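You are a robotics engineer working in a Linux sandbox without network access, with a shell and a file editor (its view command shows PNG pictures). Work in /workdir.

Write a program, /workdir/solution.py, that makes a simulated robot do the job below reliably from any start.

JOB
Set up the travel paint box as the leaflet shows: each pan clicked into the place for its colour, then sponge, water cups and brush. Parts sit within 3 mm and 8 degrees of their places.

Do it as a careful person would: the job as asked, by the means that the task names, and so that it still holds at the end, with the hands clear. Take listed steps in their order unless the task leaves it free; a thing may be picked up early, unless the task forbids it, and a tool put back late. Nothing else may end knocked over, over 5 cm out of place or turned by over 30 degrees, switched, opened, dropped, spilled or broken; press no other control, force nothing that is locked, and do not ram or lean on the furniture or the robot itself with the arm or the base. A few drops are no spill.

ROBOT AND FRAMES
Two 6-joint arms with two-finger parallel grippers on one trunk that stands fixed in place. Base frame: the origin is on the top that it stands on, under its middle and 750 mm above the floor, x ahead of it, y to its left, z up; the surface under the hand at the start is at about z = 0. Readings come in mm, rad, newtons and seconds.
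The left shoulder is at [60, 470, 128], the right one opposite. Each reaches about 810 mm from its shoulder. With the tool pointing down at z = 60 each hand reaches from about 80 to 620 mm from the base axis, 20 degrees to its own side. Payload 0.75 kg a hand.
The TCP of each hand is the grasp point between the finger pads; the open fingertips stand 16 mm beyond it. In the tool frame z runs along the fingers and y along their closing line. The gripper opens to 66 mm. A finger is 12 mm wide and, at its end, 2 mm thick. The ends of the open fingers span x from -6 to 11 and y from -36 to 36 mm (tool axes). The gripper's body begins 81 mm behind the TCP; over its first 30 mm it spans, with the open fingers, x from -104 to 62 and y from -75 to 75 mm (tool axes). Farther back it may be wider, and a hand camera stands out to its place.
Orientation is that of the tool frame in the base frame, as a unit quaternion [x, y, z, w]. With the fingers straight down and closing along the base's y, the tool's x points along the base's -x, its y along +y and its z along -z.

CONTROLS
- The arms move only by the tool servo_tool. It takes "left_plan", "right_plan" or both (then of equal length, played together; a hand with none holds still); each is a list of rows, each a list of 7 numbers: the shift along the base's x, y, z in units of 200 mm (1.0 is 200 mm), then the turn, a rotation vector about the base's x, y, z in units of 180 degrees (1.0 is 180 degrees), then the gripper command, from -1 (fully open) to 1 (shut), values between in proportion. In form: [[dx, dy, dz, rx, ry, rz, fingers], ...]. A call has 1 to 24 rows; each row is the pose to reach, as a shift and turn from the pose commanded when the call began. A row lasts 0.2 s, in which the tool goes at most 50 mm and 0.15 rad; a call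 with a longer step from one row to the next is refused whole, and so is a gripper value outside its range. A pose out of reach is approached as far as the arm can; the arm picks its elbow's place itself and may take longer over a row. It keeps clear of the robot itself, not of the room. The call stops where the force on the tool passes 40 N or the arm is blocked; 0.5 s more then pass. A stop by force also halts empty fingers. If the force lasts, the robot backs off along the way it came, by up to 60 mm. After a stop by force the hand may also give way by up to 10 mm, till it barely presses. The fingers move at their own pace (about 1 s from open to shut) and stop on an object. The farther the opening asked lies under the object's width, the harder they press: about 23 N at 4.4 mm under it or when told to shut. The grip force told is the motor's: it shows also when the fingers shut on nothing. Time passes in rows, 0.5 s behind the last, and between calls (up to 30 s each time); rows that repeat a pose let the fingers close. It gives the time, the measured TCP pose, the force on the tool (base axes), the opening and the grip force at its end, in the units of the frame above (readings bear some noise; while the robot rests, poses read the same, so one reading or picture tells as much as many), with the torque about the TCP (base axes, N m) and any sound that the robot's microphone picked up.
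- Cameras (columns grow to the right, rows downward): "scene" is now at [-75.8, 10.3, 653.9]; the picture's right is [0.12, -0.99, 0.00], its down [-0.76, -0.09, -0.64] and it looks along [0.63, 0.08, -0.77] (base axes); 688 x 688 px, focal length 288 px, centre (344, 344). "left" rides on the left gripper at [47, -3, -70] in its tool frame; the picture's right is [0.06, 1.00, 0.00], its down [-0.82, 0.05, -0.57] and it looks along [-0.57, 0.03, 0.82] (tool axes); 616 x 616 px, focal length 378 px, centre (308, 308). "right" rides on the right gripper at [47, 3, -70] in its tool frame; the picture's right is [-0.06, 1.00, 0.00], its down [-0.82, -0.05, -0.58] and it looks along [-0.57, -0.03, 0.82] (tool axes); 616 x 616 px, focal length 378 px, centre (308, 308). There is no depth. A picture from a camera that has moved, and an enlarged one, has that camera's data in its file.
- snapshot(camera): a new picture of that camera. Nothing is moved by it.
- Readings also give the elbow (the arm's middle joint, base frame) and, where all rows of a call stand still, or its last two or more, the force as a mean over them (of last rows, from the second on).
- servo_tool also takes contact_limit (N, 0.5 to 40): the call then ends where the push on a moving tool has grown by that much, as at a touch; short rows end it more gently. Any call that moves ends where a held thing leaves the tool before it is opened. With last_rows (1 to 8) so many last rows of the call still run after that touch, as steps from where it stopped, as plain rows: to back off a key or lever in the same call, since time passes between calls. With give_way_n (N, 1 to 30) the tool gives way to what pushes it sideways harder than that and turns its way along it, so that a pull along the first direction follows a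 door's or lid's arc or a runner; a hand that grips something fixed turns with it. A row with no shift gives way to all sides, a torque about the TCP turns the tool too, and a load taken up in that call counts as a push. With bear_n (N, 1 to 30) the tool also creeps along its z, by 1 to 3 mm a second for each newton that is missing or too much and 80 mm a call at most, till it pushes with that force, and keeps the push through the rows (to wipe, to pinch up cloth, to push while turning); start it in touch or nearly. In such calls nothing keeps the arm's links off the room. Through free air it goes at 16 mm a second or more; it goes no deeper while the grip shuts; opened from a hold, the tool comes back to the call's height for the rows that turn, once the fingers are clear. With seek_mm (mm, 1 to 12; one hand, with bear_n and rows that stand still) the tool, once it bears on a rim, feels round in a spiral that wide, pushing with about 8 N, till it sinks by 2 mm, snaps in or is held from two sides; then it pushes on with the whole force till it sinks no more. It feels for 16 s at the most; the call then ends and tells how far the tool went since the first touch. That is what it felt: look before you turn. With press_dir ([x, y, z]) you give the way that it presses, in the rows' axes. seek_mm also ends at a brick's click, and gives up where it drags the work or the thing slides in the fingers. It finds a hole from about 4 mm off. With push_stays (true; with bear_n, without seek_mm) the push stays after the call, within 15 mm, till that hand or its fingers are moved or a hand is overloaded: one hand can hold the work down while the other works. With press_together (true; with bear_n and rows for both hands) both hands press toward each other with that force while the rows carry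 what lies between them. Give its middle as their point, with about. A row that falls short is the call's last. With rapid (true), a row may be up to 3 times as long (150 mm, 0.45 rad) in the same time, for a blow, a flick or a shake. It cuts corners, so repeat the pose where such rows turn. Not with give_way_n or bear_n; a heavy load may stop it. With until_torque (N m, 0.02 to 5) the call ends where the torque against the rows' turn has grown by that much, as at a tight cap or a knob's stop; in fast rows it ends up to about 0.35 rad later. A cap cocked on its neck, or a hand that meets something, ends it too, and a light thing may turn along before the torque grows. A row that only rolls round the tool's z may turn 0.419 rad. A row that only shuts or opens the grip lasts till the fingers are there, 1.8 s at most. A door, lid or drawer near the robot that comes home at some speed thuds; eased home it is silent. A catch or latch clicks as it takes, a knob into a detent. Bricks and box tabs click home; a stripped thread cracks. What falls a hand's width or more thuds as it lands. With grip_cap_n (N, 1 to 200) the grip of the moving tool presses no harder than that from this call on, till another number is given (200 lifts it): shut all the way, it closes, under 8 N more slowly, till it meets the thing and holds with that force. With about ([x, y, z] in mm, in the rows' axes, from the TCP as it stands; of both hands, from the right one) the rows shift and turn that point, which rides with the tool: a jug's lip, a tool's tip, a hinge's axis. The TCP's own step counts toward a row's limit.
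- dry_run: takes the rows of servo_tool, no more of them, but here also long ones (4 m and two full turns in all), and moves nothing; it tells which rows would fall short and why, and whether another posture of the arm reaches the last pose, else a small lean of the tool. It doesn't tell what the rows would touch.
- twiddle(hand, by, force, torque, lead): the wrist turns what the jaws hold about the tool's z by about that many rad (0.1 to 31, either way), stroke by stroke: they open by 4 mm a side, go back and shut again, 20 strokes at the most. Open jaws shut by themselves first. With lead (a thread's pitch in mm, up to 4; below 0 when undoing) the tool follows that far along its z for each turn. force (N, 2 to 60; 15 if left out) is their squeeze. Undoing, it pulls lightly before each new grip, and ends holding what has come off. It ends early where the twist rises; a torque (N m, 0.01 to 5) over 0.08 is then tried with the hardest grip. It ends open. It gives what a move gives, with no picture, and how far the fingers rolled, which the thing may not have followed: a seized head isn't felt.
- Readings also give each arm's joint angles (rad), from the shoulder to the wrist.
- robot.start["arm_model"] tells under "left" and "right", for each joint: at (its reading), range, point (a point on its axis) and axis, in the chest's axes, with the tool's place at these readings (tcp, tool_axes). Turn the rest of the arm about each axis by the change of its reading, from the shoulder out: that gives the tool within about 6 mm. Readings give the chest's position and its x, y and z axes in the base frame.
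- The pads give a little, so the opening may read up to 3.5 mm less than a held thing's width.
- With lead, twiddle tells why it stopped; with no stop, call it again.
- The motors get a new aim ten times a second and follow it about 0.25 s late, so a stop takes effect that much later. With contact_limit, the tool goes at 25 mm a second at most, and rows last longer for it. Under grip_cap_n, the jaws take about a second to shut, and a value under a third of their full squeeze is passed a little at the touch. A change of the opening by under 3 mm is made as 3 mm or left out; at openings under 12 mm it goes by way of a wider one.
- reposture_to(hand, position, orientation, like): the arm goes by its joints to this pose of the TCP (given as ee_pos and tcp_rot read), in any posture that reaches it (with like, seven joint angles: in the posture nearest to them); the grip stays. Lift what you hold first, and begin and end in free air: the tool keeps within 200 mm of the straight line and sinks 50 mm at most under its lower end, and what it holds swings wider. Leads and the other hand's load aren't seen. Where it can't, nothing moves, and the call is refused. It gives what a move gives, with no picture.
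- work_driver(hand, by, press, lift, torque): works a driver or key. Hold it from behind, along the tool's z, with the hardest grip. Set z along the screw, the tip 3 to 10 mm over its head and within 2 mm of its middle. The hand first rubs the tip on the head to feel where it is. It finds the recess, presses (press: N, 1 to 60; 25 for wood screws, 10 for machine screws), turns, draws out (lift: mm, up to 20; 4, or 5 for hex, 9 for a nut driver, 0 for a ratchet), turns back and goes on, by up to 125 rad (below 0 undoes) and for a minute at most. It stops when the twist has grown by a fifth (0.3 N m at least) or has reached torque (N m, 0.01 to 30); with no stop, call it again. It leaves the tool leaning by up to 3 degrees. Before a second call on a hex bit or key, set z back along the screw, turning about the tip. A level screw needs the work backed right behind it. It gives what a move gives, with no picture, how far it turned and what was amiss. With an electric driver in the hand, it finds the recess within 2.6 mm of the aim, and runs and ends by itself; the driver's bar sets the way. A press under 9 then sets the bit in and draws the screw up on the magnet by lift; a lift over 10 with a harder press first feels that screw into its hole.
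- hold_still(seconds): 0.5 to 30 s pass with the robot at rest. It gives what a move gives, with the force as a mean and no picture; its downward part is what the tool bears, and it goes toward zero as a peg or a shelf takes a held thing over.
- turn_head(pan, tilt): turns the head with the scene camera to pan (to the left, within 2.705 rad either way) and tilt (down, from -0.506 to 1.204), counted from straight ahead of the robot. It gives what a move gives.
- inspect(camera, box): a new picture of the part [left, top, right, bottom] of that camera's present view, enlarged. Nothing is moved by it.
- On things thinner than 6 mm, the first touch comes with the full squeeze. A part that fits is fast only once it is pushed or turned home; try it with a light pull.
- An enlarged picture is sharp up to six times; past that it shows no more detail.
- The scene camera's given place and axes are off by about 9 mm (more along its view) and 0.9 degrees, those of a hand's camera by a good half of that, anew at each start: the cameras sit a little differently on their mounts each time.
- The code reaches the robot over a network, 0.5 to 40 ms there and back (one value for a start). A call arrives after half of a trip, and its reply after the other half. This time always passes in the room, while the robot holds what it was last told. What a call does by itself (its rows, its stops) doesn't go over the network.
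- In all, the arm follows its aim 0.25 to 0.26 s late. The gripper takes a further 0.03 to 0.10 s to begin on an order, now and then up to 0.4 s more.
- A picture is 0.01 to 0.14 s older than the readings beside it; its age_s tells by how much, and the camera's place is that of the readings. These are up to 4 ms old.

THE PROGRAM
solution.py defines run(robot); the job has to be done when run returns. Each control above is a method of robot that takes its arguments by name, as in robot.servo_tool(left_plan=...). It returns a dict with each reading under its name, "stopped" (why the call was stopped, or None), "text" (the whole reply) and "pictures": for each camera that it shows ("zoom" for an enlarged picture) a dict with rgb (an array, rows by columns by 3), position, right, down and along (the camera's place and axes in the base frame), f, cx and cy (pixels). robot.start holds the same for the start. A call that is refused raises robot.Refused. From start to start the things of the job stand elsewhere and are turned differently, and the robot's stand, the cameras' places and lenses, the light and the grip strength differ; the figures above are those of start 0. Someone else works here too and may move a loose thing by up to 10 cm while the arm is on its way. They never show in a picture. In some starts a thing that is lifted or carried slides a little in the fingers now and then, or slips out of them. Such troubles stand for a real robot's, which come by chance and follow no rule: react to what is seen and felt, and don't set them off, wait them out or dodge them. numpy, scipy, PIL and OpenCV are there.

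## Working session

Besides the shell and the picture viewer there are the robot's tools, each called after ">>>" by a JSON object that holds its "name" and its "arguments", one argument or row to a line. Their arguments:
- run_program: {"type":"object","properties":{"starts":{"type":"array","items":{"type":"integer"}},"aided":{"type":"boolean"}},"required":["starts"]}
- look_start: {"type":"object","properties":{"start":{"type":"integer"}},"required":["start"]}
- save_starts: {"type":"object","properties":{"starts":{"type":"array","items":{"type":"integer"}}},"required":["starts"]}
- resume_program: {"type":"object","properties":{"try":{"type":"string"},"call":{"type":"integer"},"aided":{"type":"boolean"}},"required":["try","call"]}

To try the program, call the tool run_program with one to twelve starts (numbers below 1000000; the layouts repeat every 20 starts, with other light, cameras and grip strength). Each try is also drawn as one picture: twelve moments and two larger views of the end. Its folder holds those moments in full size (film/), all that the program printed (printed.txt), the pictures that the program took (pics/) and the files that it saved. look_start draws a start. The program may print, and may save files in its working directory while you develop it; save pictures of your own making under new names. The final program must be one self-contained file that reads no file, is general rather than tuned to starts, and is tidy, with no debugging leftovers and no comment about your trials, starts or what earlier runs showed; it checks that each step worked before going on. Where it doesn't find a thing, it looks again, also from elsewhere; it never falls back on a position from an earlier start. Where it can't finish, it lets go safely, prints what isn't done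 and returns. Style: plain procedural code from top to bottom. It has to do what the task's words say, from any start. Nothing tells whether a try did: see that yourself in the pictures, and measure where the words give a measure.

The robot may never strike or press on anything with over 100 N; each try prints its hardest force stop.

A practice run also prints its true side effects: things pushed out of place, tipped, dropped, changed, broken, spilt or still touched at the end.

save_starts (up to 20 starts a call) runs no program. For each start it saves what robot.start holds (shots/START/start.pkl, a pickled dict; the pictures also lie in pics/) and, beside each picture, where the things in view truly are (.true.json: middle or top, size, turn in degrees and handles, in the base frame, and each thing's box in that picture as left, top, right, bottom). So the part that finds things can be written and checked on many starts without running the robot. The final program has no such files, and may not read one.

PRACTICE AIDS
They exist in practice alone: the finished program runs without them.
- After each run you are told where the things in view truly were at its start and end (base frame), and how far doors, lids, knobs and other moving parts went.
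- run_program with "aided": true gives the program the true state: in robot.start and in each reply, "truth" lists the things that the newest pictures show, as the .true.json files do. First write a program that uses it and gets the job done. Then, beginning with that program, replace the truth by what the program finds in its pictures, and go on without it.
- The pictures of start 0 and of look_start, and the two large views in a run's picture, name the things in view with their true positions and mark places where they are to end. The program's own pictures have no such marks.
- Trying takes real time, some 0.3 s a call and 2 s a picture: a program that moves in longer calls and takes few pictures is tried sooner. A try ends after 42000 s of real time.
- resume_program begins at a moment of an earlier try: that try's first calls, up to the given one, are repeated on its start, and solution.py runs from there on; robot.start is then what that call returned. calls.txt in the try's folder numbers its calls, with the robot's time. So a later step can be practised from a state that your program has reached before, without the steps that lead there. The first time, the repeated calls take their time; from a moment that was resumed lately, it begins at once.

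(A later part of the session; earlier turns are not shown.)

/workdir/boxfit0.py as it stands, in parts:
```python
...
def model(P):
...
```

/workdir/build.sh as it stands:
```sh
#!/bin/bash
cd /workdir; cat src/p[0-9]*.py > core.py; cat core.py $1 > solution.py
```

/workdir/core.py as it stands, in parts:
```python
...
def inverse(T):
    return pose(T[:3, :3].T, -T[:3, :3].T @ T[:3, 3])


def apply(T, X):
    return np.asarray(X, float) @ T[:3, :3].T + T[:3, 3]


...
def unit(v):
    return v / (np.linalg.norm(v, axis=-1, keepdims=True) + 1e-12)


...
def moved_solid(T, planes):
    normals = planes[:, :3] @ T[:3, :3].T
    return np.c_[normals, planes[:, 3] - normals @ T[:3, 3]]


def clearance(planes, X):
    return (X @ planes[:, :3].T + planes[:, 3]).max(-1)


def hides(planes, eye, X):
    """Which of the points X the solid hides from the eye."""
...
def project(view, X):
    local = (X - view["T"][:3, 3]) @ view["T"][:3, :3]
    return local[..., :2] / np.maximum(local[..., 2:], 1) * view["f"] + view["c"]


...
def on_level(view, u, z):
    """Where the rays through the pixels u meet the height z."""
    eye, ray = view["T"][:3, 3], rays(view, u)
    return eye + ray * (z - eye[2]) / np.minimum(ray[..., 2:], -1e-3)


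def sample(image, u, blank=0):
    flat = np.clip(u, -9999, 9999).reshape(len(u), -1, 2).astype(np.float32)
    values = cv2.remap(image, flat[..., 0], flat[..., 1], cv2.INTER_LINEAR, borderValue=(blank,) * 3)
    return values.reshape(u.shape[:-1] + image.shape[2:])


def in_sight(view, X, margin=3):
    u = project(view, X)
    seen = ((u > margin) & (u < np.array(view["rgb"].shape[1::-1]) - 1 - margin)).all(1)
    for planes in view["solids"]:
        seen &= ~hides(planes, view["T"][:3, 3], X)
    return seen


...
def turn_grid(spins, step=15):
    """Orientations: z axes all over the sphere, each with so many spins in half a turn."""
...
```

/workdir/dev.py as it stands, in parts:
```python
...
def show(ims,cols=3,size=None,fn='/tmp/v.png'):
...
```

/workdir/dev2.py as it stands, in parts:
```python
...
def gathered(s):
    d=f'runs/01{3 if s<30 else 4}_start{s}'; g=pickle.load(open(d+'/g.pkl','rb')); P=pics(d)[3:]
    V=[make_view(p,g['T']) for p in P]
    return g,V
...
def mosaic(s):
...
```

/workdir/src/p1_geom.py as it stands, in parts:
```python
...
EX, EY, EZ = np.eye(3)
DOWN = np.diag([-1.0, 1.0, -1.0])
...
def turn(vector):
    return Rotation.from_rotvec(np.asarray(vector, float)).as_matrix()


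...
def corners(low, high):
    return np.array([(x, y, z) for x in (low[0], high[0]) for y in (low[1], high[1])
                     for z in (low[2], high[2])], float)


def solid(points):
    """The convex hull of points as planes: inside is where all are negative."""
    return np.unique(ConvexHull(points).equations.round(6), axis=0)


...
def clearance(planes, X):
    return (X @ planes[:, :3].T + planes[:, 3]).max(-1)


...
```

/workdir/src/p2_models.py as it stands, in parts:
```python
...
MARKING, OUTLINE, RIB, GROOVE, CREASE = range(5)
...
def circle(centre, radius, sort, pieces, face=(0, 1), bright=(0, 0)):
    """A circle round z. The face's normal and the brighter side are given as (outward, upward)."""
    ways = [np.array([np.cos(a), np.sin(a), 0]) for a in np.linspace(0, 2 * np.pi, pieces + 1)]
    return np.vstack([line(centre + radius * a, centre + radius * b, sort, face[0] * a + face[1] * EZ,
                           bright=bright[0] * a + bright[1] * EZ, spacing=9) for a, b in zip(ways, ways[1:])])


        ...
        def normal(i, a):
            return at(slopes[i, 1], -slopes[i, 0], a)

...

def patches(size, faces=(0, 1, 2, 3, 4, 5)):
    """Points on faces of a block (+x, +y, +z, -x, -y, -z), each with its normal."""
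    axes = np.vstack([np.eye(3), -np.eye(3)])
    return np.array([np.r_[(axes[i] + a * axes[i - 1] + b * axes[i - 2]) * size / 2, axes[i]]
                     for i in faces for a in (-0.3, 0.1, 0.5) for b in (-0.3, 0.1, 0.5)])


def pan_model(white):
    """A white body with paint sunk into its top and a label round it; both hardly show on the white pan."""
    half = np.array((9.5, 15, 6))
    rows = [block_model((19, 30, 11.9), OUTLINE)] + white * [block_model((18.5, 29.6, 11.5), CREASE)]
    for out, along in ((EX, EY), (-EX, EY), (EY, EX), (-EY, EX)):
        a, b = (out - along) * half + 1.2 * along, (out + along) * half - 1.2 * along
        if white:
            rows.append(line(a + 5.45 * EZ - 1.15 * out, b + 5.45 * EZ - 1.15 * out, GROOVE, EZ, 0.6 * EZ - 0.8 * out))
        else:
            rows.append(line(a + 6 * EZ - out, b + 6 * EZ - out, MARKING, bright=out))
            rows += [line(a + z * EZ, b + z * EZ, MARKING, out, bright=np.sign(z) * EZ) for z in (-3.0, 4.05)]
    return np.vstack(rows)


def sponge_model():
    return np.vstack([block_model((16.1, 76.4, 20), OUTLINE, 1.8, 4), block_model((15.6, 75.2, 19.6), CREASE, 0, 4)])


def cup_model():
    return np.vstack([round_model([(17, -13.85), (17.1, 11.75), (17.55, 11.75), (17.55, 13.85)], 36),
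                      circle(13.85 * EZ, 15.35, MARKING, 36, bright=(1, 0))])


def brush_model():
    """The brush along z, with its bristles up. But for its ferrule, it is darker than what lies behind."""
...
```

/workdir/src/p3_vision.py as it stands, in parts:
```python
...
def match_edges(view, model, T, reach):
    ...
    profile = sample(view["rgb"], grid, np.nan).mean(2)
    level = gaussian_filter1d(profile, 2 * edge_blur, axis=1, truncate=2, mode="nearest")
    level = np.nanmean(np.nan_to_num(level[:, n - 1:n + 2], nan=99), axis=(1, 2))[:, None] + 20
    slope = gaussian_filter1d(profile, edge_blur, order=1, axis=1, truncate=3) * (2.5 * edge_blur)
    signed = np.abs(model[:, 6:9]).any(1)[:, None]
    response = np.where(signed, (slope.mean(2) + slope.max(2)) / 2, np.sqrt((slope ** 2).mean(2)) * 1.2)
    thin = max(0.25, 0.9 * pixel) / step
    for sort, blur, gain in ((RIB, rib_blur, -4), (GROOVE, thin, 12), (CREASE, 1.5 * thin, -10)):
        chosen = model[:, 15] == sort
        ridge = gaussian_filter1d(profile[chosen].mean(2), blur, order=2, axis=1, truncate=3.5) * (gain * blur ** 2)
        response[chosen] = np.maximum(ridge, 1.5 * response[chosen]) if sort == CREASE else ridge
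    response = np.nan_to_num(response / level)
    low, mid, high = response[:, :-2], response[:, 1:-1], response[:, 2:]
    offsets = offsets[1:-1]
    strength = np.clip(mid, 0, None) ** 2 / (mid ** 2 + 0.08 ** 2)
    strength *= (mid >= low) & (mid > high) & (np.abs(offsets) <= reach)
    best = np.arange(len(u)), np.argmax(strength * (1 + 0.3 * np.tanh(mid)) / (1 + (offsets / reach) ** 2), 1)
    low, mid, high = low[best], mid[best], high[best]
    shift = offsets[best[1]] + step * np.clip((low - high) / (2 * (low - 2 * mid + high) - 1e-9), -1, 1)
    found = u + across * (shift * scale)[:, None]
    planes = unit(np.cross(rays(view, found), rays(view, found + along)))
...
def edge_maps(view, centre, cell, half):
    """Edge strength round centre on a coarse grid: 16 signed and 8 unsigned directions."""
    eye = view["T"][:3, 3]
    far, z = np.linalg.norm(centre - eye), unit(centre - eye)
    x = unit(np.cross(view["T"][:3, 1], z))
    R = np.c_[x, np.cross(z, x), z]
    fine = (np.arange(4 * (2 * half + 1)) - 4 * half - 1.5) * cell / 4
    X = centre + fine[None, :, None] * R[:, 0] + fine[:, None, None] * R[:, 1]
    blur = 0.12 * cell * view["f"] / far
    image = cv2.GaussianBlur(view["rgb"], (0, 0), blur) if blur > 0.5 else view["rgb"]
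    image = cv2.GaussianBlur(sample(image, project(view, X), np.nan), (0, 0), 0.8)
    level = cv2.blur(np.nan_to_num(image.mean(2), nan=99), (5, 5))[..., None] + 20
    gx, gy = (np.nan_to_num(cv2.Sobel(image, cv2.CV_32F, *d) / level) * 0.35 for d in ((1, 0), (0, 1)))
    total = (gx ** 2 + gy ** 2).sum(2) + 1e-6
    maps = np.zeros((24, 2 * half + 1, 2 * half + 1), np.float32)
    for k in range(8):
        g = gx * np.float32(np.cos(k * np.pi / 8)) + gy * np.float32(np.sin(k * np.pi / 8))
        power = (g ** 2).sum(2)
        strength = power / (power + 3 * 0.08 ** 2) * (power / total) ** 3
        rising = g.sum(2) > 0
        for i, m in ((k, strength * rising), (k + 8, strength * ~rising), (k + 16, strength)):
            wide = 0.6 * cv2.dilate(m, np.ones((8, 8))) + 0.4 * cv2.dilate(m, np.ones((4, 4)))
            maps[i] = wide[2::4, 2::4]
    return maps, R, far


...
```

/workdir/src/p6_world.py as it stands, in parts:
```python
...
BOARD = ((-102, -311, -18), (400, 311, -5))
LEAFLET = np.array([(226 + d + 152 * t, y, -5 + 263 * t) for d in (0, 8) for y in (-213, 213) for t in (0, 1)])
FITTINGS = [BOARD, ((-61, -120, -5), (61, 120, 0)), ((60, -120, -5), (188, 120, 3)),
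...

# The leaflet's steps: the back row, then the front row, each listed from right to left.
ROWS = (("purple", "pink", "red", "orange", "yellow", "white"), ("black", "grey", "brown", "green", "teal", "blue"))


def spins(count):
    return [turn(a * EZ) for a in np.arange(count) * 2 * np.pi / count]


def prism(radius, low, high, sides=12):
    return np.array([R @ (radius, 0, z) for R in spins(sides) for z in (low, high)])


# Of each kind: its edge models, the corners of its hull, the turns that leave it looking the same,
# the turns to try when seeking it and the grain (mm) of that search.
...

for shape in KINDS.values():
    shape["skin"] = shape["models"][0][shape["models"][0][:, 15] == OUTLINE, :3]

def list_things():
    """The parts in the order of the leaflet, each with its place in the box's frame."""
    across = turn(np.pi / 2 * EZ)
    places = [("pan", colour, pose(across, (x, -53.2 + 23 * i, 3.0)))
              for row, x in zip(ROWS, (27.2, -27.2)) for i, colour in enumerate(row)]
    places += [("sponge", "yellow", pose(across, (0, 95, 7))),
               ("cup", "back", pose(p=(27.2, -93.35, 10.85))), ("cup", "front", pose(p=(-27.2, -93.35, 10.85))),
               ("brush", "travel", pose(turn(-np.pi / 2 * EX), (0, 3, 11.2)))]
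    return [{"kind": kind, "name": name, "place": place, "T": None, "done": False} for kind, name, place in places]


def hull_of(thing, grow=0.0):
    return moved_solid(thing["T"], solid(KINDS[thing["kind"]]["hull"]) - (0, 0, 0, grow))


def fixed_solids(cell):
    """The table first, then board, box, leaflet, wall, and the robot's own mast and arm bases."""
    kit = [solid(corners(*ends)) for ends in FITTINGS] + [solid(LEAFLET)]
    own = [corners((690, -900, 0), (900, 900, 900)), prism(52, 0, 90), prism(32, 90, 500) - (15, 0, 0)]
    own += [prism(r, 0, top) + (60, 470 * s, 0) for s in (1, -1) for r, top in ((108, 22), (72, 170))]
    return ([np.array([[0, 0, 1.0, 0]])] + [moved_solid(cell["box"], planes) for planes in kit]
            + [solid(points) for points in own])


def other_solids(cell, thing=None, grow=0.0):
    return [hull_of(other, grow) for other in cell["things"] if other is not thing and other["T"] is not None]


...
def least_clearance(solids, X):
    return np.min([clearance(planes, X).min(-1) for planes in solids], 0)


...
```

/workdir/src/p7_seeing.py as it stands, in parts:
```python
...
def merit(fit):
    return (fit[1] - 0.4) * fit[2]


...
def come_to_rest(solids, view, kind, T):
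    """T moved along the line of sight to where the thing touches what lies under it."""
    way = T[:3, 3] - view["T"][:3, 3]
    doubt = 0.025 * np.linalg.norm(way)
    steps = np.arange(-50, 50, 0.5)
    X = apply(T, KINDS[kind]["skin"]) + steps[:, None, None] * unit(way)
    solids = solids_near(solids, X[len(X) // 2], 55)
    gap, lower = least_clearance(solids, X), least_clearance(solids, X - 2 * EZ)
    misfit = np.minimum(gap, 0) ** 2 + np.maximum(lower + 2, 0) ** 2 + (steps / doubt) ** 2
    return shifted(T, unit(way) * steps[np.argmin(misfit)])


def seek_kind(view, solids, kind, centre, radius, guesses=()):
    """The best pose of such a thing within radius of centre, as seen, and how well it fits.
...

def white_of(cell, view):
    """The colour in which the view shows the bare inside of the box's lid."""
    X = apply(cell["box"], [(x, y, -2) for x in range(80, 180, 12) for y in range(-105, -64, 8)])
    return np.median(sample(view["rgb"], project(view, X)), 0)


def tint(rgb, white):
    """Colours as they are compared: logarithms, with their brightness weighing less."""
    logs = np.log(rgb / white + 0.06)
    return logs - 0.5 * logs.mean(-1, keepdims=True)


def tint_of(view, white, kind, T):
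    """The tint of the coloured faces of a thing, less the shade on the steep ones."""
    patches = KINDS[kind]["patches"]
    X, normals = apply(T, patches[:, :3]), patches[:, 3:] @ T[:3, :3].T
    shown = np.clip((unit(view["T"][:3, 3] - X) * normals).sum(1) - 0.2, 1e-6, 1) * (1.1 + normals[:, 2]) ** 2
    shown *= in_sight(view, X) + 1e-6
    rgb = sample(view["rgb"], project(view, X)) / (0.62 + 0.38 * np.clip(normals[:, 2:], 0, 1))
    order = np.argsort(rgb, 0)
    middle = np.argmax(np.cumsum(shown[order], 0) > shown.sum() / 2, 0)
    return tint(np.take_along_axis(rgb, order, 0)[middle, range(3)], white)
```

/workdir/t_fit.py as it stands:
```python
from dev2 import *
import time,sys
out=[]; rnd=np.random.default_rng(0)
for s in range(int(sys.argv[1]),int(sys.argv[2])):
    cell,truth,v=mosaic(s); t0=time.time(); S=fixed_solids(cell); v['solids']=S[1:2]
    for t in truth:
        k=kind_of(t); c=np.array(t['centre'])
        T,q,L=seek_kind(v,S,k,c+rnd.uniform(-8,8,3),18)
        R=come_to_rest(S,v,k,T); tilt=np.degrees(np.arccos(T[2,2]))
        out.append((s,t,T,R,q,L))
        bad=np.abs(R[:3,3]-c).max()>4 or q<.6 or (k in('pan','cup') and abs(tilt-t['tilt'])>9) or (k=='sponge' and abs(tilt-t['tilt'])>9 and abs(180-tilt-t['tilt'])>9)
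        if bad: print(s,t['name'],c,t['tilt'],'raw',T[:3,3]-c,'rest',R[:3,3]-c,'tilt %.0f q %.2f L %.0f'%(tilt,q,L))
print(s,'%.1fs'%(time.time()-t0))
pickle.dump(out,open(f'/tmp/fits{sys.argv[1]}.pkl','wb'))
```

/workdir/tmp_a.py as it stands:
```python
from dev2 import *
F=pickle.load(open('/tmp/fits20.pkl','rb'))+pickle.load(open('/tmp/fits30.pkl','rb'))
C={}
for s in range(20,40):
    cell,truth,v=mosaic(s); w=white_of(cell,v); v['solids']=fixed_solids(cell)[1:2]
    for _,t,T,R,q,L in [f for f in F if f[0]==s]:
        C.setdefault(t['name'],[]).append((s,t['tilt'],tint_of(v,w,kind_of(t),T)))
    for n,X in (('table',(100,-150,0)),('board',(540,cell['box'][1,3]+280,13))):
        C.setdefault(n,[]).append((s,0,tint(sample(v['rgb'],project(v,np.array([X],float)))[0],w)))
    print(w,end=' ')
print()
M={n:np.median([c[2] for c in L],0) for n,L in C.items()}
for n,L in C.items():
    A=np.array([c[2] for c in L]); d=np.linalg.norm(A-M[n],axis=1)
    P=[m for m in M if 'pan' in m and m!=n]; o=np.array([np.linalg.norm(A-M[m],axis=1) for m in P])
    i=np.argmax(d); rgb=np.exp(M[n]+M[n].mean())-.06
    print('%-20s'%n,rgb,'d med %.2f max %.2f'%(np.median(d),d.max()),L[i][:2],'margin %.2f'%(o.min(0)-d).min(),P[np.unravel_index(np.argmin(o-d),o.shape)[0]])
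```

View /tmp/v.png

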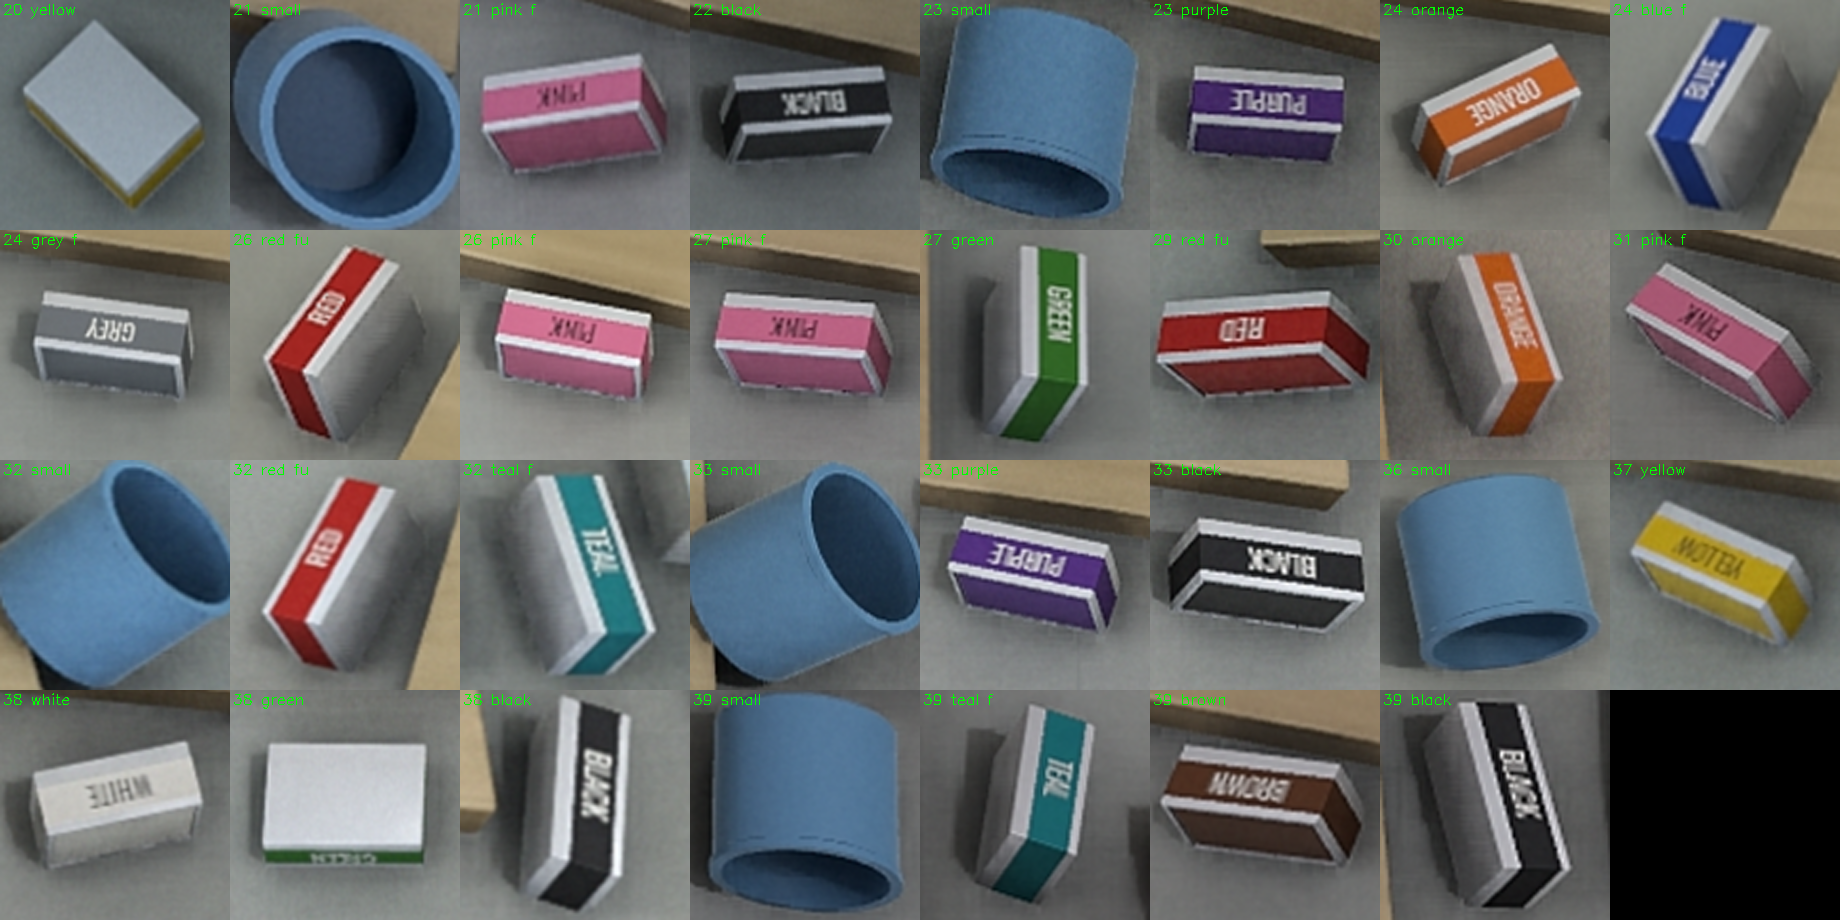

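```bash
cd /workdir && python3 - <<'E'
s=open('src/p2_models.py').read()
a=s.index("def patches"); b=s.index("def pan_model")
s=s[:a]+'''def block_patches(size, faces):
    """Points on these faces of a block, each with its normal; they miss the writing on a pan's label."""
    inner = np.array([(x, y, z) for x in (-0.6, 0, 0.6) for y in (-0.85, -0.72, 0.72, 0.85) for z in (-0.1, 0.1, 0.3)])
    return np.unique([np.r_[np.where(face, face, p) * size / 2, face] for face in faces for p in inner], axis=0)


def round_patches(rings):
    """Points on rings round z, each ring given as radius, height and the (outward, upward) normal."""
    return np.array([np.r_[R @ (r, 0, z), R @ (out, 0, up)] for r, z, out, up in rings for R in spins(12)])


'''+s[b:]
open('src/p2_models.py','w').write(s)
s=open('src/p6_world.py').read()
a=s.index("def spins"); b=s.index("# Of each kind")
geom=s[a:b]; s=s[:a]+s[b:]
a=s.index("# Of each kind"); b=s.index("for shape in KINDS")
s=s[:a].rstrip()+'''

# Of each kind: its edge models, its coloured patches, the corners of its hull, the turns that leave
# it looking the same, the turns to try when seeking it and the grain (mm) of that search.
KINDS = {
    "pan": {"models": [pan_model(False), pan_model(True)],
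            "patches": block_patches((19, 30, 12), (EX, -EX, EY, -EY, EZ)),
            "hull": corners((-9.5, -15, -6), (9.5, 15, 6)), "same": spins(2),
            "turns": turn_grid(14), "grain": 1.6},
    "sponge": {"models": [sponge_model()],
               "patches": block_patches((16, 76, 20), (EX, -EX, EY, -EY, EZ, -EZ)),
               "hull": corners((-8, -38, -10), (8, 38, 10)), "same": spins(2) + [R @ DOWN for R in spins(2)],
               "turns": np.array([R for R in turn_grid(18) if R[2, 2] > -0.1]), "grain": 2.6},
    "cup": {"models": [cup_model()],
            "patches": round_patches([(17, -7, 1, 0), (17, 0, 1, 0), (17, 7, 1, 0), (16.4, 13.85, 0, 1), (9, -13.85, 0, -1)]),
            "hull": prism(17.6, -13.85, 13.85), "same": spins(18),
            "turns": turn_grid(1, 10), "grain": 1.6},
    "brush": {"models": [brush_model()],
              "patches": round_patches([(4, z, 1, 0) for z in (-45, -20, 10)]),
              "hull": prism(4.3, -71, 71, 8), "same": spins(24),
              "turns": np.array([R @ turn(a * EY) for R in spins(120) for a in (1.42, 1.57, 1.72)]), "grain": 3.0},
}
'''+s[b:]
open('src/p6_world.py','w').write(s)
s=open('src/p1_geom.py').read()
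s=s.replace("def solid(points):",geom+"def solid(points):")
open('src/p1_geom.py','w').write(s)
E
./build.sh; python3 tmp_a.py | tail -17
```

```text
firm sponge block    [1.09 0.92 0.21] d med 0.03 max 0.09 (21, 18) margin 0.22 yellow full pan
small water cup      [0.59 0.83 1.  ] d med 0.02 max 0.09 (21, 27) margin 0.26 grey full pan
short travel brush   [0.53 0.34 0.29] d med 0.05 max 0.10 (31, 9) margin 0.02 brown full pan
white full pan       [1.22 1.19 1.11] d med 0.02 max 0.09 (30, 39) margin 0.35 grey full pan
yellow full pan      [1.16 0.95 0.13] d med 0.05 max 0.45 (20, 180) margin -0.04 orange full pan
orange full pan      [1.11 0.55 0.17] d med 0.07 max 0.17 (38, 0) margin 0.31 yellow full pan
red full pan         [0.92 0.22 0.19] d med 0.05 max 0.14 (33, 29) margin 0.39 brown full pan
pink full pan        [1.16 0.6  0.76] d med 0.04 max 0.11 (25, 28) margin 0.32 white full pan
purple full pan      [0.49 0.3  0.69] d med 0.03 max 0.15 (27, 29) margin 0.37 grey full pan
blue full pan        [0.22 0.38 0.83] d med 0.04 max 0.23 (39, 36) margin 0.32 teal full pan
teal full pan        [0.2  0.67 0.67] d med 0.05 max 0.30 (34, 29) margin 0.26 blue full pan
green full pan       [0.32 0.65 0.23] d med 0.05 max 0.51 (37, 39) margin -0.15 grey full pan
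brown full pan       [0.52 0.32 0.22] d med 0.05 max 0.26 (38, 38) margin 0.21 grey full pan
grey full pan        [0.61 0.63 0.63] d med 0.04 max 0.16 (37, 26) margin 0.22 white full pan
black full pan       [0.23 0.23 0.22] d med 0.05 max 0.25 (35, 44) margin 0.27 grey full pan
table                [0.92 0.93 0.88] d med 0.01 max 0.05 (29, 0) margin 0.16 white full pan
board                [0.96 0.84 0.63] d med 0.02 max 0.06 (36, 0) margin 0.26 grey full pan
```

```bash
cd /workdir && python3 - <<'E'
s=open('src/p7_seeing.py').read()
s=s[:s.index("def white_of")]+'''def white_of(cell, view):
    """The colour in which the view shows the bare inside of the box's lid."""
    X = apply(cell["box"], [(x, y, -2) for x in range(80, 180, 12) for y in range(-105, -64, 8)])
    return np.median(sample(view["rgb"], project(view, X)), 0)


def colour_of(view, kind, T):
    """The colour of a thing, less the shade on its steep faces."""
    patches = KINDS[kind]["patches"]
    X, normals = apply(T, patches[:, :3]), patches[:, 3:] @ T[:3, :3].T
    shown = np.clip((unit(view["T"][:3, 3] - X) * normals).sum(1) - 0.2, 1e-6, 1) * (1.1 + normals[:, 2]) ** 2
    shown *= in_sight(view, X) + 1e-6
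    rgb = sample(view["rgb"], project(view, X)) / (0.62 + 0.38 * np.clip(normals[:, 2:], 0, 1))
    order = np.argsort(rgb, 0)
    middle = np.argmax(np.cumsum(shown[order], 0) > shown.sum() / 2, 0)
    return np.take_along_axis(rgb, order, 0)[middle, range(3)] / view["white"]


def colour_misfit(rgb, thing):
    """How far colours are from that of the thing; some shade or glare counts little."""
    shade, glare = (a.reshape(-1, 1) for a in np.meshgrid(np.arange(-0.6, 0.31, 0.1), (0, 0.1, 0.2, 0.3)))
    looks = np.log(np.exp(shade) * COLOURS[thing["name"]] + glare + 0.06)
    return (np.linalg.norm(np.log(rgb[..., None, :] + 0.06) - looks, axis=-1) + (0.4 * np.abs(shade) + glare).T).min(-1)


def busy_spots(view):
    """Where the view has edges in more than one direction: the places, and how much so, busiest first."""
    shrink = min(1.0, 1.15 * view["T"][2, 3] / view["f"])
    small = cv2.resize(view["rgb"], None, fx=shrink, fy=shrink, interpolation=cv2.INTER_AREA)
    small = cv2.GaussianBlur(np.log(small + 20), (0, 0), 0.8)
    gx, gy = cv2.Sobel(small, cv2.CV_32F, 1, 0), cv2.Sobel(small, cv2.CV_32F, 0, 1)
    power = (gx ** 2 + gy ** 2).sum(2)
    xx, xy, yy = (cv2.GaussianBlur((a * b).sum(2) / (power + 0.4), (0, 0), 7)
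                  for a, b in ((gx, gx), (gx, gy), (gy, gy)))
    busy = (xx + yy) / 2 - np.hypot((xx - yy) / 2, xy)
    rows, columns = np.nonzero((busy == cv2.dilate(busy, np.ones((15, 15)))) & (busy > 0.07))
    order = np.argsort(-busy[rows, columns])
    return on_level(view, (np.c_[columns, rows][order] + 0.5) / shrink - 0.5, 20.0), busy[rows, columns][order]


def over_box(cell, X):
    local = apply(inverse(cell["box"]), X)
    return (np.abs(local[..., 0] - 62) < 136) & (np.abs(local[..., 1]) < 132)


def sight_things(cell, view, wanted):
    """All that looks like one of the wanted things, the best fit first, and the busy spots left over."""
    solids = supports(cell) + [hull_of(thing) for thing in cell["things"] if thing["done"]]
    known = [hull_of(thing, 5) for thing in cell["things"] if thing["T"] is not None]
    spots, busy = busy_spots(view)
    open_air = least_clearance(ROBOT, spots[:, None]) > 8
    open_air &= in_sight(view, spots + 12 * EZ) & (spots[:, 0] > 20) & (np.abs(spots[:, 1] - cell["box"][1, 3]) < 470)
    open_air &= (spots[:, 0] < 660) & (~over_box(cell, spots) | ("bare" in cell))
    sightings, around = [], np.array([(x, y, 0) for x in range(-14, 15, 4) for y in range(-14, 15, 4)])
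    for spot in spots[open_air]:
        if any(hides(planes, view["T"][:3, 3], spot[None] - 15 * EZ)[0] for planes in known):
            continue
        nearby = sample(view["rgb"], project(view, spot + around)) / view["white"]
        for kind in sorted({thing["kind"] for thing in wanted if np.sort(colour_misfit(nearby, thing))[1] < 0.45}):
            T, share, length = seek_kind(view, solids, kind, spot, np.abs(KINDS[kind]["hull"]).max() + 5)
            T = come_to_rest(solids, view, kind, T)
            colour = colour_of(view, kind, T)
            misfit = min(colour_misfit(colour, thing) for thing in wanted if thing["kind"] == kind)
            is_box = "bare" in cell and over_box(cell, T[:3, 3]) and np.abs(colour - colour_of(cell["bare"], kind, T)).max() < 0.12
            if share > 0.55 and merit((T, share, length)) > 32 and misfit < 0.5 and not is_box:
                sightings.append({"kind": kind, "T": T, "colour": colour, "merit": merit((T, share, length))})
                if sightings[-1]["merit"] > 60:
                    known.append(hull_of(sightings[-1], 3))
    kept = []
    for sighting in sorted(sightings, key=lambda sighting: -sighting["merit"]):
        core = apply(sighting["T"], 0.5 * KINDS[sighting["kind"]]["skin"])
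        if all(clearance(hull_of(other), core).min() > 0 for other in kept):
            kept.append(sighting)
    return kept, spots[open_air & (busy > 0.12)]


def identify(cell, view):
    """Gives a pose to each thing that lacks one and that the view shows; returns the busy spots."""
    wanted = [thing for thing in cell["things"] if thing["T"] is None]
    sightings, spots = sight_things(cell, view, wanted)
    costs = np.full((len(wanted), len(sightings) + len(wanted)), 0.6)
    for i, thing in enumerate(wanted):
        for j, sighting in enumerate(sightings):
            same_kind = sighting["kind"] == thing["kind"]
            costs[i, j] = colour_misfit(sighting["colour"], thing) + 6 / (sighting["merit"] - 20) if same_kind else 9
    for i, j in zip(*linear_sum_assignment(costs)):
        if j < len(sightings):
            wanted[i]["T"] = sightings[j]["T"]
    return spots
'''
open('src/p7_seeing.py','w').write(s)
s=open('src/p6_world.py').read()
a=s.index("def fixed_solids"); b=s.index("def other_solids")
s=s[:a]+'''def supports(cell):
    """What a thing may lie on: the table first, then the board, the box and the leaflet."""
    return [np.array([[0, 0, 1.0, 0]])] + [moved_solid(cell["box"], planes) for planes in KIT]


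def fixed_solids(cell):
    return supports(cell) + [moved_solid(cell["box"], planes) for planes in PRONGS] + ROBOT + [WALL]


'''+s[b:]
a=s.index("LEAFLET = "); b=s.index("# The leaflet's steps")
s=s[:a]+'''LEAFLET = solid([(226 + d + 152 * t, y, -5 + 263 * t) for d in (0, 8) for y in (-213, 213) for t in (0, 1)])

# In the box's frame: board and leaflet; floor and lid; battens; walls; sponge and cup holders; brush rests.
KIT = [solid(corners(*BOARD)), LEAFLET] + [solid(corners((x0, y0, -5), (x1, y1, top))) for x0, x1, y0, y1, top in (
    (-61, 61, -120, 120, 0), (60, 188, -120, 120, 3),
    (-70, -62, -90, 90, 3), (-40, 40, 120, 129, 3), (-40, 40, -129, -120, 3),
    (-61.7, -59.3, -120, 120, 10), (59.3, 64, -120, 120, 10), (-61, 61, 117.7, 120, 10), (-61, 61, -120, -117.7, 10),
    (-41, 41, 84, 106, 3.3), (-47, 47, -113, -73, 2.6),
    (-8, 8, -5.1, 0.1, 7), (-8, 8, -59.8, -54.6, 7), (165, 183, -222, -213, 5.7), (165, 183, -277, -268, 5.7))]
PRONGS = [solid(corners((x0, y0, -5), (x1, y1, top))) for x0, x1, y0, y1, top in (
    (-8, 8, -5.1, 0.1, 12), (-8, 8, -59.8, -54.6, 12), (165, 183, -222, -213, 13), (165, 183, -277, -268, 13))]

# In the base frame: the mast, the arms' bases and the wall behind the table.
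ROBOT = [solid(prism(52, 0, 90)), solid(prism(32, 90, 500) - (15, 0, 0))] + [
    solid(prism(radius, 0, top) + (60, y, 0)) for y in (470, -470) for radius, top in ((108, 22), (72, 170))]
WALL = solid(corners((690, -900, 0), (900, 900, 900)))

'''+s[b:]
s=s.replace('''"teal", "blue"))
''','''"teal", "blue"))

# Red, green and blue of each part, as shares of those of the box.
COLOURS = {"white": (1.22, 1.19, 1.11), "yellow": (1.16, 0.95, 0.13), "orange": (1.11, 0.55, 0.17),
           "red": (0.92, 0.22, 0.19), "pink": (1.16, 0.6, 0.76), "purple": (0.49, 0.3, 0.69),
           "blue": (0.22, 0.38, 0.83), "teal": (0.2, 0.67, 0.67), "green": (0.32, 0.65, 0.23),
           "brown": (0.52, 0.32, 0.22), "grey": (0.61, 0.63, 0.63), "black": (0.23, 0.23, 0.22),
           "sponge": (1.09, 0.92, 0.21), "back cup": (0.59, 0.83, 1.0), "front cup": (0.59, 0.83, 1.0),
           "brush": (0.53, 0.34, 0.29)}
''')
s=s.replace('("sponge", "yellow",','("sponge", "sponge",').replace('("cup", "back",','("cup", "back cup",').replace('("cup", "front",','("cup", "front cup",').replace('("brush", "travel",','("brush", "brush",')
s=s.replace('''    shape["skin"] =''','''    shape["solid"] = solid(shape["hull"])
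    shape["skin"] =''').replace('solid(KINDS[thing["kind"]]["hull"]) - (0, 0, 0, grow)','KINDS[thing["kind"]]["solid"] - (0, 0, 0, grow)')
open('src/p6_world.py','w').write(s)
E
cat > t_surv.py <<'E'
from dev2 import *
import time,sys,core
_st=core.sight_things
def st(*a):
    global SG; r=_st(*a); SG=r[0]; return r
core.sight_things=st
for s in range(int(sys.argv[1]),int(sys.argv[2])):
    cell,truth,v=mosaic(s); t0=time.time(); v['solids']=supports(cell)[1:3]+ROBOT; v['white']=white_of(cell,v)
    spots=identify(cell,v); msg=[]
    for th in cell['things']:
        c=[t for t in truth if th['name'].split()[-1]==t['name'].split()[0] or th['kind']!='pan' and th['kind'] in t['name']]
        if th['T'] is None: msg.append(th['name']+' MISSING'); continue
        t=min(c,key=lambda t:np.linalg.norm(th['T'][:3,3]-t['centre'])); d=th['T'][:3,3]-t['centre']; tilt=np.degrees(np.arccos(th['T'][2,2]))
        if th['kind']=='sponge': tilt=min(tilt,180-tilt)
        if np.abs(d).max()>4.5 or th['kind']!='brush' and abs(tilt-t['tilt'])>9: msg.append('%s off %s tilt %.0f/%d'%(th['name'],d,tilt,t['tilt']))
    extra=[(x['kind'],x['T'][:2,3].round(),round(x['merit'])) for x in SG if not any(x['T'] is th['T'] for th in cell['things'])]
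    print(s,'%.0fs'%(time.time()-t0),len(spots),msg,'extra',extra,'least merit %.0f'%min(x['merit'] for x in SG if any(x['T'] is th['T'] for th in cell['things'])),flush=True)
E
./build.sh; export OMP_NUM_THREADS=1 OPENBLAS_NUM_THREADS=1; (python3 t_surv.py 20 30 > /tmp/o1 2>&1 & python3 t_surv.py 30 40 > /tmp/o2 2>&1; wait); cat /tmp/o1 /tmp/o2
```

```text
Still running in the background as job /tmp/bash_jobs.1000/163f20c4f96f (pid 3841).
```

```bash
cd /workdir; cat /tmp/o1 /tmp/o2; ps aux | grep t_surv | head; cat /tmp/bash_jobs.1000/163f20c4f96f/rc 2>/dev/null
```

```text
20 106s 51 ['green MISSING'] extra [] least merit 48
21 71s 41 ['white MISSING', 'black MISSING', 'back cup MISSING', 'front cup MISSING'] extra [('pan', array([ 332., -241.]), 34)] least merit 61
22 70s 46 ['pink MISSING', 'black MISSING', 'back cup MISSING', 'front cup MISSING'] extra [] least merit 61
23 67s 37 ['purple MISSING', 'black MISSING', 'green MISSING', 'teal MISSING', 'front cup MISSING'] extra [] least merit 63
24 69s 44 ['orange MISSING', 'green MISSING'] extra [] least merit 64
25 72s 41 ['purple MISSING', 'white MISSING', 'black MISSING', 'green MISSING'] extra [] least merit 36
26 71s 41 ['purple MISSING', 'black MISSING', 'front cup MISSING'] extra [] least merit 60
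27 76s 40 ['black MISSING', 'teal MISSING', 'front cup MISSING'] extra [] least merit 35
28 75s 49 [] extra [] least merit 69
29 77s 49 ['orange MISSING'] extra [] least merit 60
30 81s 41 ['white MISSING', 'black MISSING', 'green MISSING', 'teal MISSING'] extra [] least merit 61
31 74s 39 ['purple MISSING', 'teal MISSING', 'front cup MISSING'] extra [] least merit 53
32 72s 47 ['purple MISSING', 'green MISSING'] extra [] least merit 65
33 66s 47 ['front cup MISSING'] extra [('pan', array([ 333., -295.]), 34)] least merit 75
34 67s 51 ['blue MISSING'] extra [] least merit 65
35 76s 42 ['purple MISSING', 'pink MISSING', 'black MISSING'] extra [] least merit 45
36 67s 44 ['white MISSING'] extra [] least merit 37
37 84s 43 ['orange MISSING', 'white MISSING'] extra [] least merit 39
38 77s 45 ['orange MISSING', 'white MISSING', 'green MISSING', 'teal MISSING'] extra [] least merit 61
39 74s 44 ['purple MISSING', 'back cup MISSING', 'front cup MISSING'] extra [('pan', array([ 332., -285.]), 32)] least merit 41
agent     3877  0.0  0.0   4320  2680 ?        S    16:55   0:00 grep t_surv
0
```

```bash
cd /workdir
cat > tmp_a.py <<'E'
from dev2 import *
import cProfile,pstats
cell,truth,v=mosaic(23); eye=v['T'][:3,3]
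X=np.array([t['centre'] for t in truth])
print([t['name'] for t,h in zip(truth,hides(ROBOT[1],eye,X)) if h])
g,V=gathered(23); full=V[0]
im=np.uint8(full['rgb']).copy()
for z,x in ((0,0),(90,0),(90,-20),(300,-60),(300,-90),(500,-110)):
    for u in project(full,prism(30,z,z)+(x,0,0)): cv2.circle(im,tuple(int(a) for a in u),1,(255,z//2,0),-1)
for r,z in ((108,22),(72,170)):
  for y in (470,-470):
    for u in project(full,prism(r,0,z)+(60,y,0)): cv2.circle(im,tuple(int(a) for a in u),2,(0,255,0),-1)
show([cv2.resize(im[300:],None,fx=2,fy=2)],1)
v['solids']=supports(cell)[1:3]; v['white']=white_of(cell,v)
cProfile.run('identify(cell,v)','/tmp/prof'); pstats.Stats('/tmp/prof').sort_stats('cumtime').print_stats(16)
E
OMP_NUM_THREADS=1 timeout 300 python3 tmp_a.py | cut -c1-150
```

```text
['small water cup', 'purple full pan', 'teal full pan', 'green full pan', 'black full pan']
Fri Jan  1 17:04:57 2027    /tmp/prof

         15358920 function calls (15358864 primitive calls) in 80.234 seconds

   Ordered by: cumulative time
   List reduced from 324 to 16 due to restriction <16>

   ncalls  tottime  percall  cumtime  percall filename:lineno(function)
        1    0.000    0.000   80.234   80.234 {built-in method builtins.exec}
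        1    0.000    0.000   80.234   80.234 <string>:1(<module>)
        1    0.001    0.001   80.234   80.234 /workdir/core.py:942(identify)
        1    0.005    0.005   80.228   80.228 /workdir/core.py:911(sight_things)
      112    0.062    0.001   76.583    0.684 /workdir/core.py:845(seek_kind)
   578401   39.413    0.000   39.413    0.000 {method 'reduce' of 'numpy.ufunc' objects}
     1232    1.360    0.001   36.740    0.030 /workdir/core.py:833(come_to_rest)
     2801    0.035    0.000   35.272    0.013 /workdir/core.py:790(least_clearance)
    37105    7.626    0.000   34.907    0.001 /workdir/core.py:81(clearance)
    71464    0.043    0.000   28.223    0.000 {method 'max' of 'numpy.ndarray' objects}
     3246    0.777    0.000   21.729    0.007 /workdir/core.py:371(fit_model)
      224    2.231    0.010   21.177    0.095 /workdir/core.py:421(propose)
     1120    0.013    0.000   16.074    0.014 /workdir/core.py:813(fit_kind)
    10261    3.151    0.000   15.570    0.002 /workdir/core.py:322(match_edges)
      224    1.376    0.006   10.740    0.048 /workdir/core.py:395(edge_maps)
```

View /tmp/v.png

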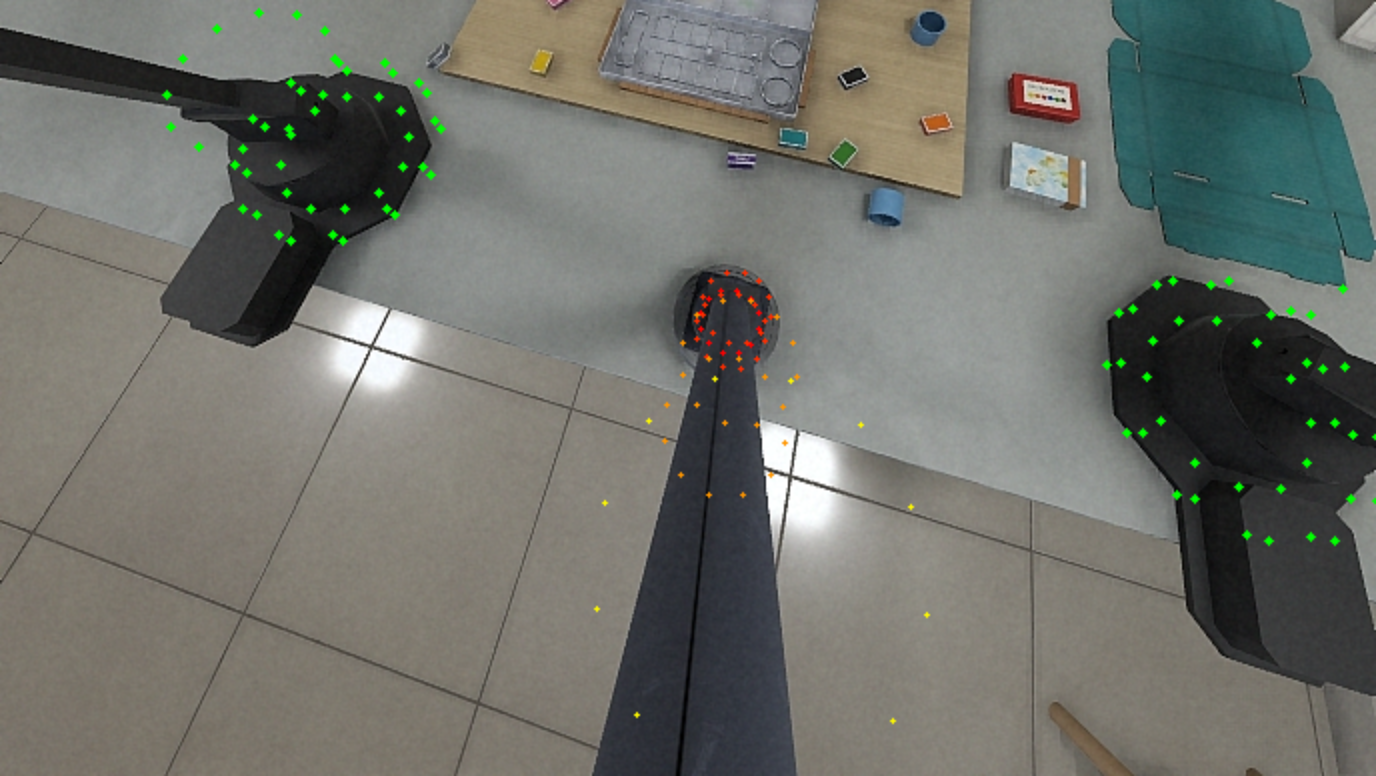

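```bash
cd /workdir && python3 - <<'E'
s=open('src/p1_geom.py').read()
s=s.replace('''    return (X @ planes[:, :3].T + planes[:, 3]).max(-1)''','''    """How far the points X are outside a solid, at least; negative inside."""
    return (planes[:, :3] @ X.reshape(-1, 3).T + planes[:, 3:]).max(0).reshape(X.shape[:-1])''')
open('src/p1_geom.py','w').write(s)
s=open('src/p3_vision.py').read()
s=s.replace('''    blur = 0.12 * cell * view["f"] / far
    image = cv2.GaussianBlur(view["rgb"], (0, 0), blur) if blur > 0.5 else view["rgb"]
    image = cv2.GaussianBlur(sample(image, project(view, X), np.nan), (0, 0), 0.8)
''','''    image = cv2.GaussianBlur(sample(view["rgb"], project(view, X), np.nan), (0, 0), 0.85)
''')
s=s.replace('''        chosen = model[:, 15] == sort
        ridge = gaussian_filter1d(profile[chosen].mean(2), blur, order=2, axis=1, truncate=3.5) * (gain * blur ** 2)
        response[chosen] = np.maximum(ridge, 1.5 * response[chosen]) if sort == CREASE else ridge
''','''        chosen = model[:, 15] == sort
        if chosen.any():
            ridge = gain * blur ** 2 * gaussian_filter1d(profile[chosen].mean(2), blur, order=2, axis=1, truncate=3.5)
            response[chosen] = np.maximum(ridge, 1.5 * response[chosen]) if sort == CREASE else ridge
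''')
open('src/p3_vision.py','w').write(s)
s=open('src/p6_world.py').read()
s=s.replace("ROBOT = [solid(prism(52, 0, 90)), solid(prism(32, 90, 500) - (15, 0, 0))] + [","ROBOT = [solid(prism(52, 0, 60)), solid(np.vstack([prism(35, 0, 90), prism(30, 500, 550) - (130, 0, 0)]))] + [")
s=s.replace('''    shape["skin"] = shape["models"][0][shape["models"][0][:, 15] == OUTLINE, :3]''','''    outline = shape["models"][0][shape["models"][0][:, 15] == OUTLINE, :3]
    shape["skin"] = np.random.default_rng(0).permutation(outline)[:200]''')
open('src/p6_world.py','w').write(s)
s=open('src/p7_seeing.py').read()
s=s.replace("steps = np.arange(-50, 50, 0.5)","steps = np.arange(-40, 40, 0.7)").replace("X[len(X) // 2], 55)","X[len(X) // 2], 42)")
s=s.replace('''        for kind in sorted({thing["kind"] for thing in wanted if np.sort(colour_misfit(nearby, thing))[1] < 0.45}):''','''        for kind in sorted({thing["kind"] for thing in wanted if np.sort(colour_misfit(nearby, thing))[2] < 0.22}):''')
open('src/p7_seeing.py','w').write(s)
E
sed -i "s/supports(cell)\[1:3\]+ROBOT/supports(cell)[1:3]+ROBOT/" t_surv.py; ./build.sh; export OMP_NUM_THREADS=1 OPENBLAS_NUM_THREADS=1; (timeout 500 python3 t_surv.py 20 30 > /tmp/o1 2>&1 & timeout 500 python3 t_surv.py 30 40 > /tmp/o2 2>&1; wait); cat /tmp/o1 /tmp/o2
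```

```text
20 21s 56 [] extra [] least merit 54
21 21s 52 [] extra [('pan', array([ 332., -241.]), 34)] least merit 58
22 24s 55 [] extra [] least merit 58
23 23s 48 [] extra [] least merit 44
24 19s 49 [] extra [] least merit 59
25 21s 51 [] extra [] least merit 63
26 21s 50 [] extra [] least merit 62
27 21s 51 [] extra [] least merit 59
28 20s 49 [] extra [] least merit 67
29 21s 52 [] extra [] least merit 62
30 22s 51 [] extra [] least merit 63
31 17s 47 [] extra [] least merit 53
32 19s 54 [] extra [] least merit 63
33 19s 49 [] extra [('pan', array([ 333., -295.]), 34)] least merit 59
34 20s 54 [] extra [] least merit 60
35 25s 51 [] extra [] least merit 59
36 24s 49 [] extra [] least merit 47
37 21s 49 [] extra [] least merit 54
38 21s 56 [] extra [] least merit 45
39 26s 55 [] extra [('pan', array([ 332., -285.]), 32)] least merit 50
```

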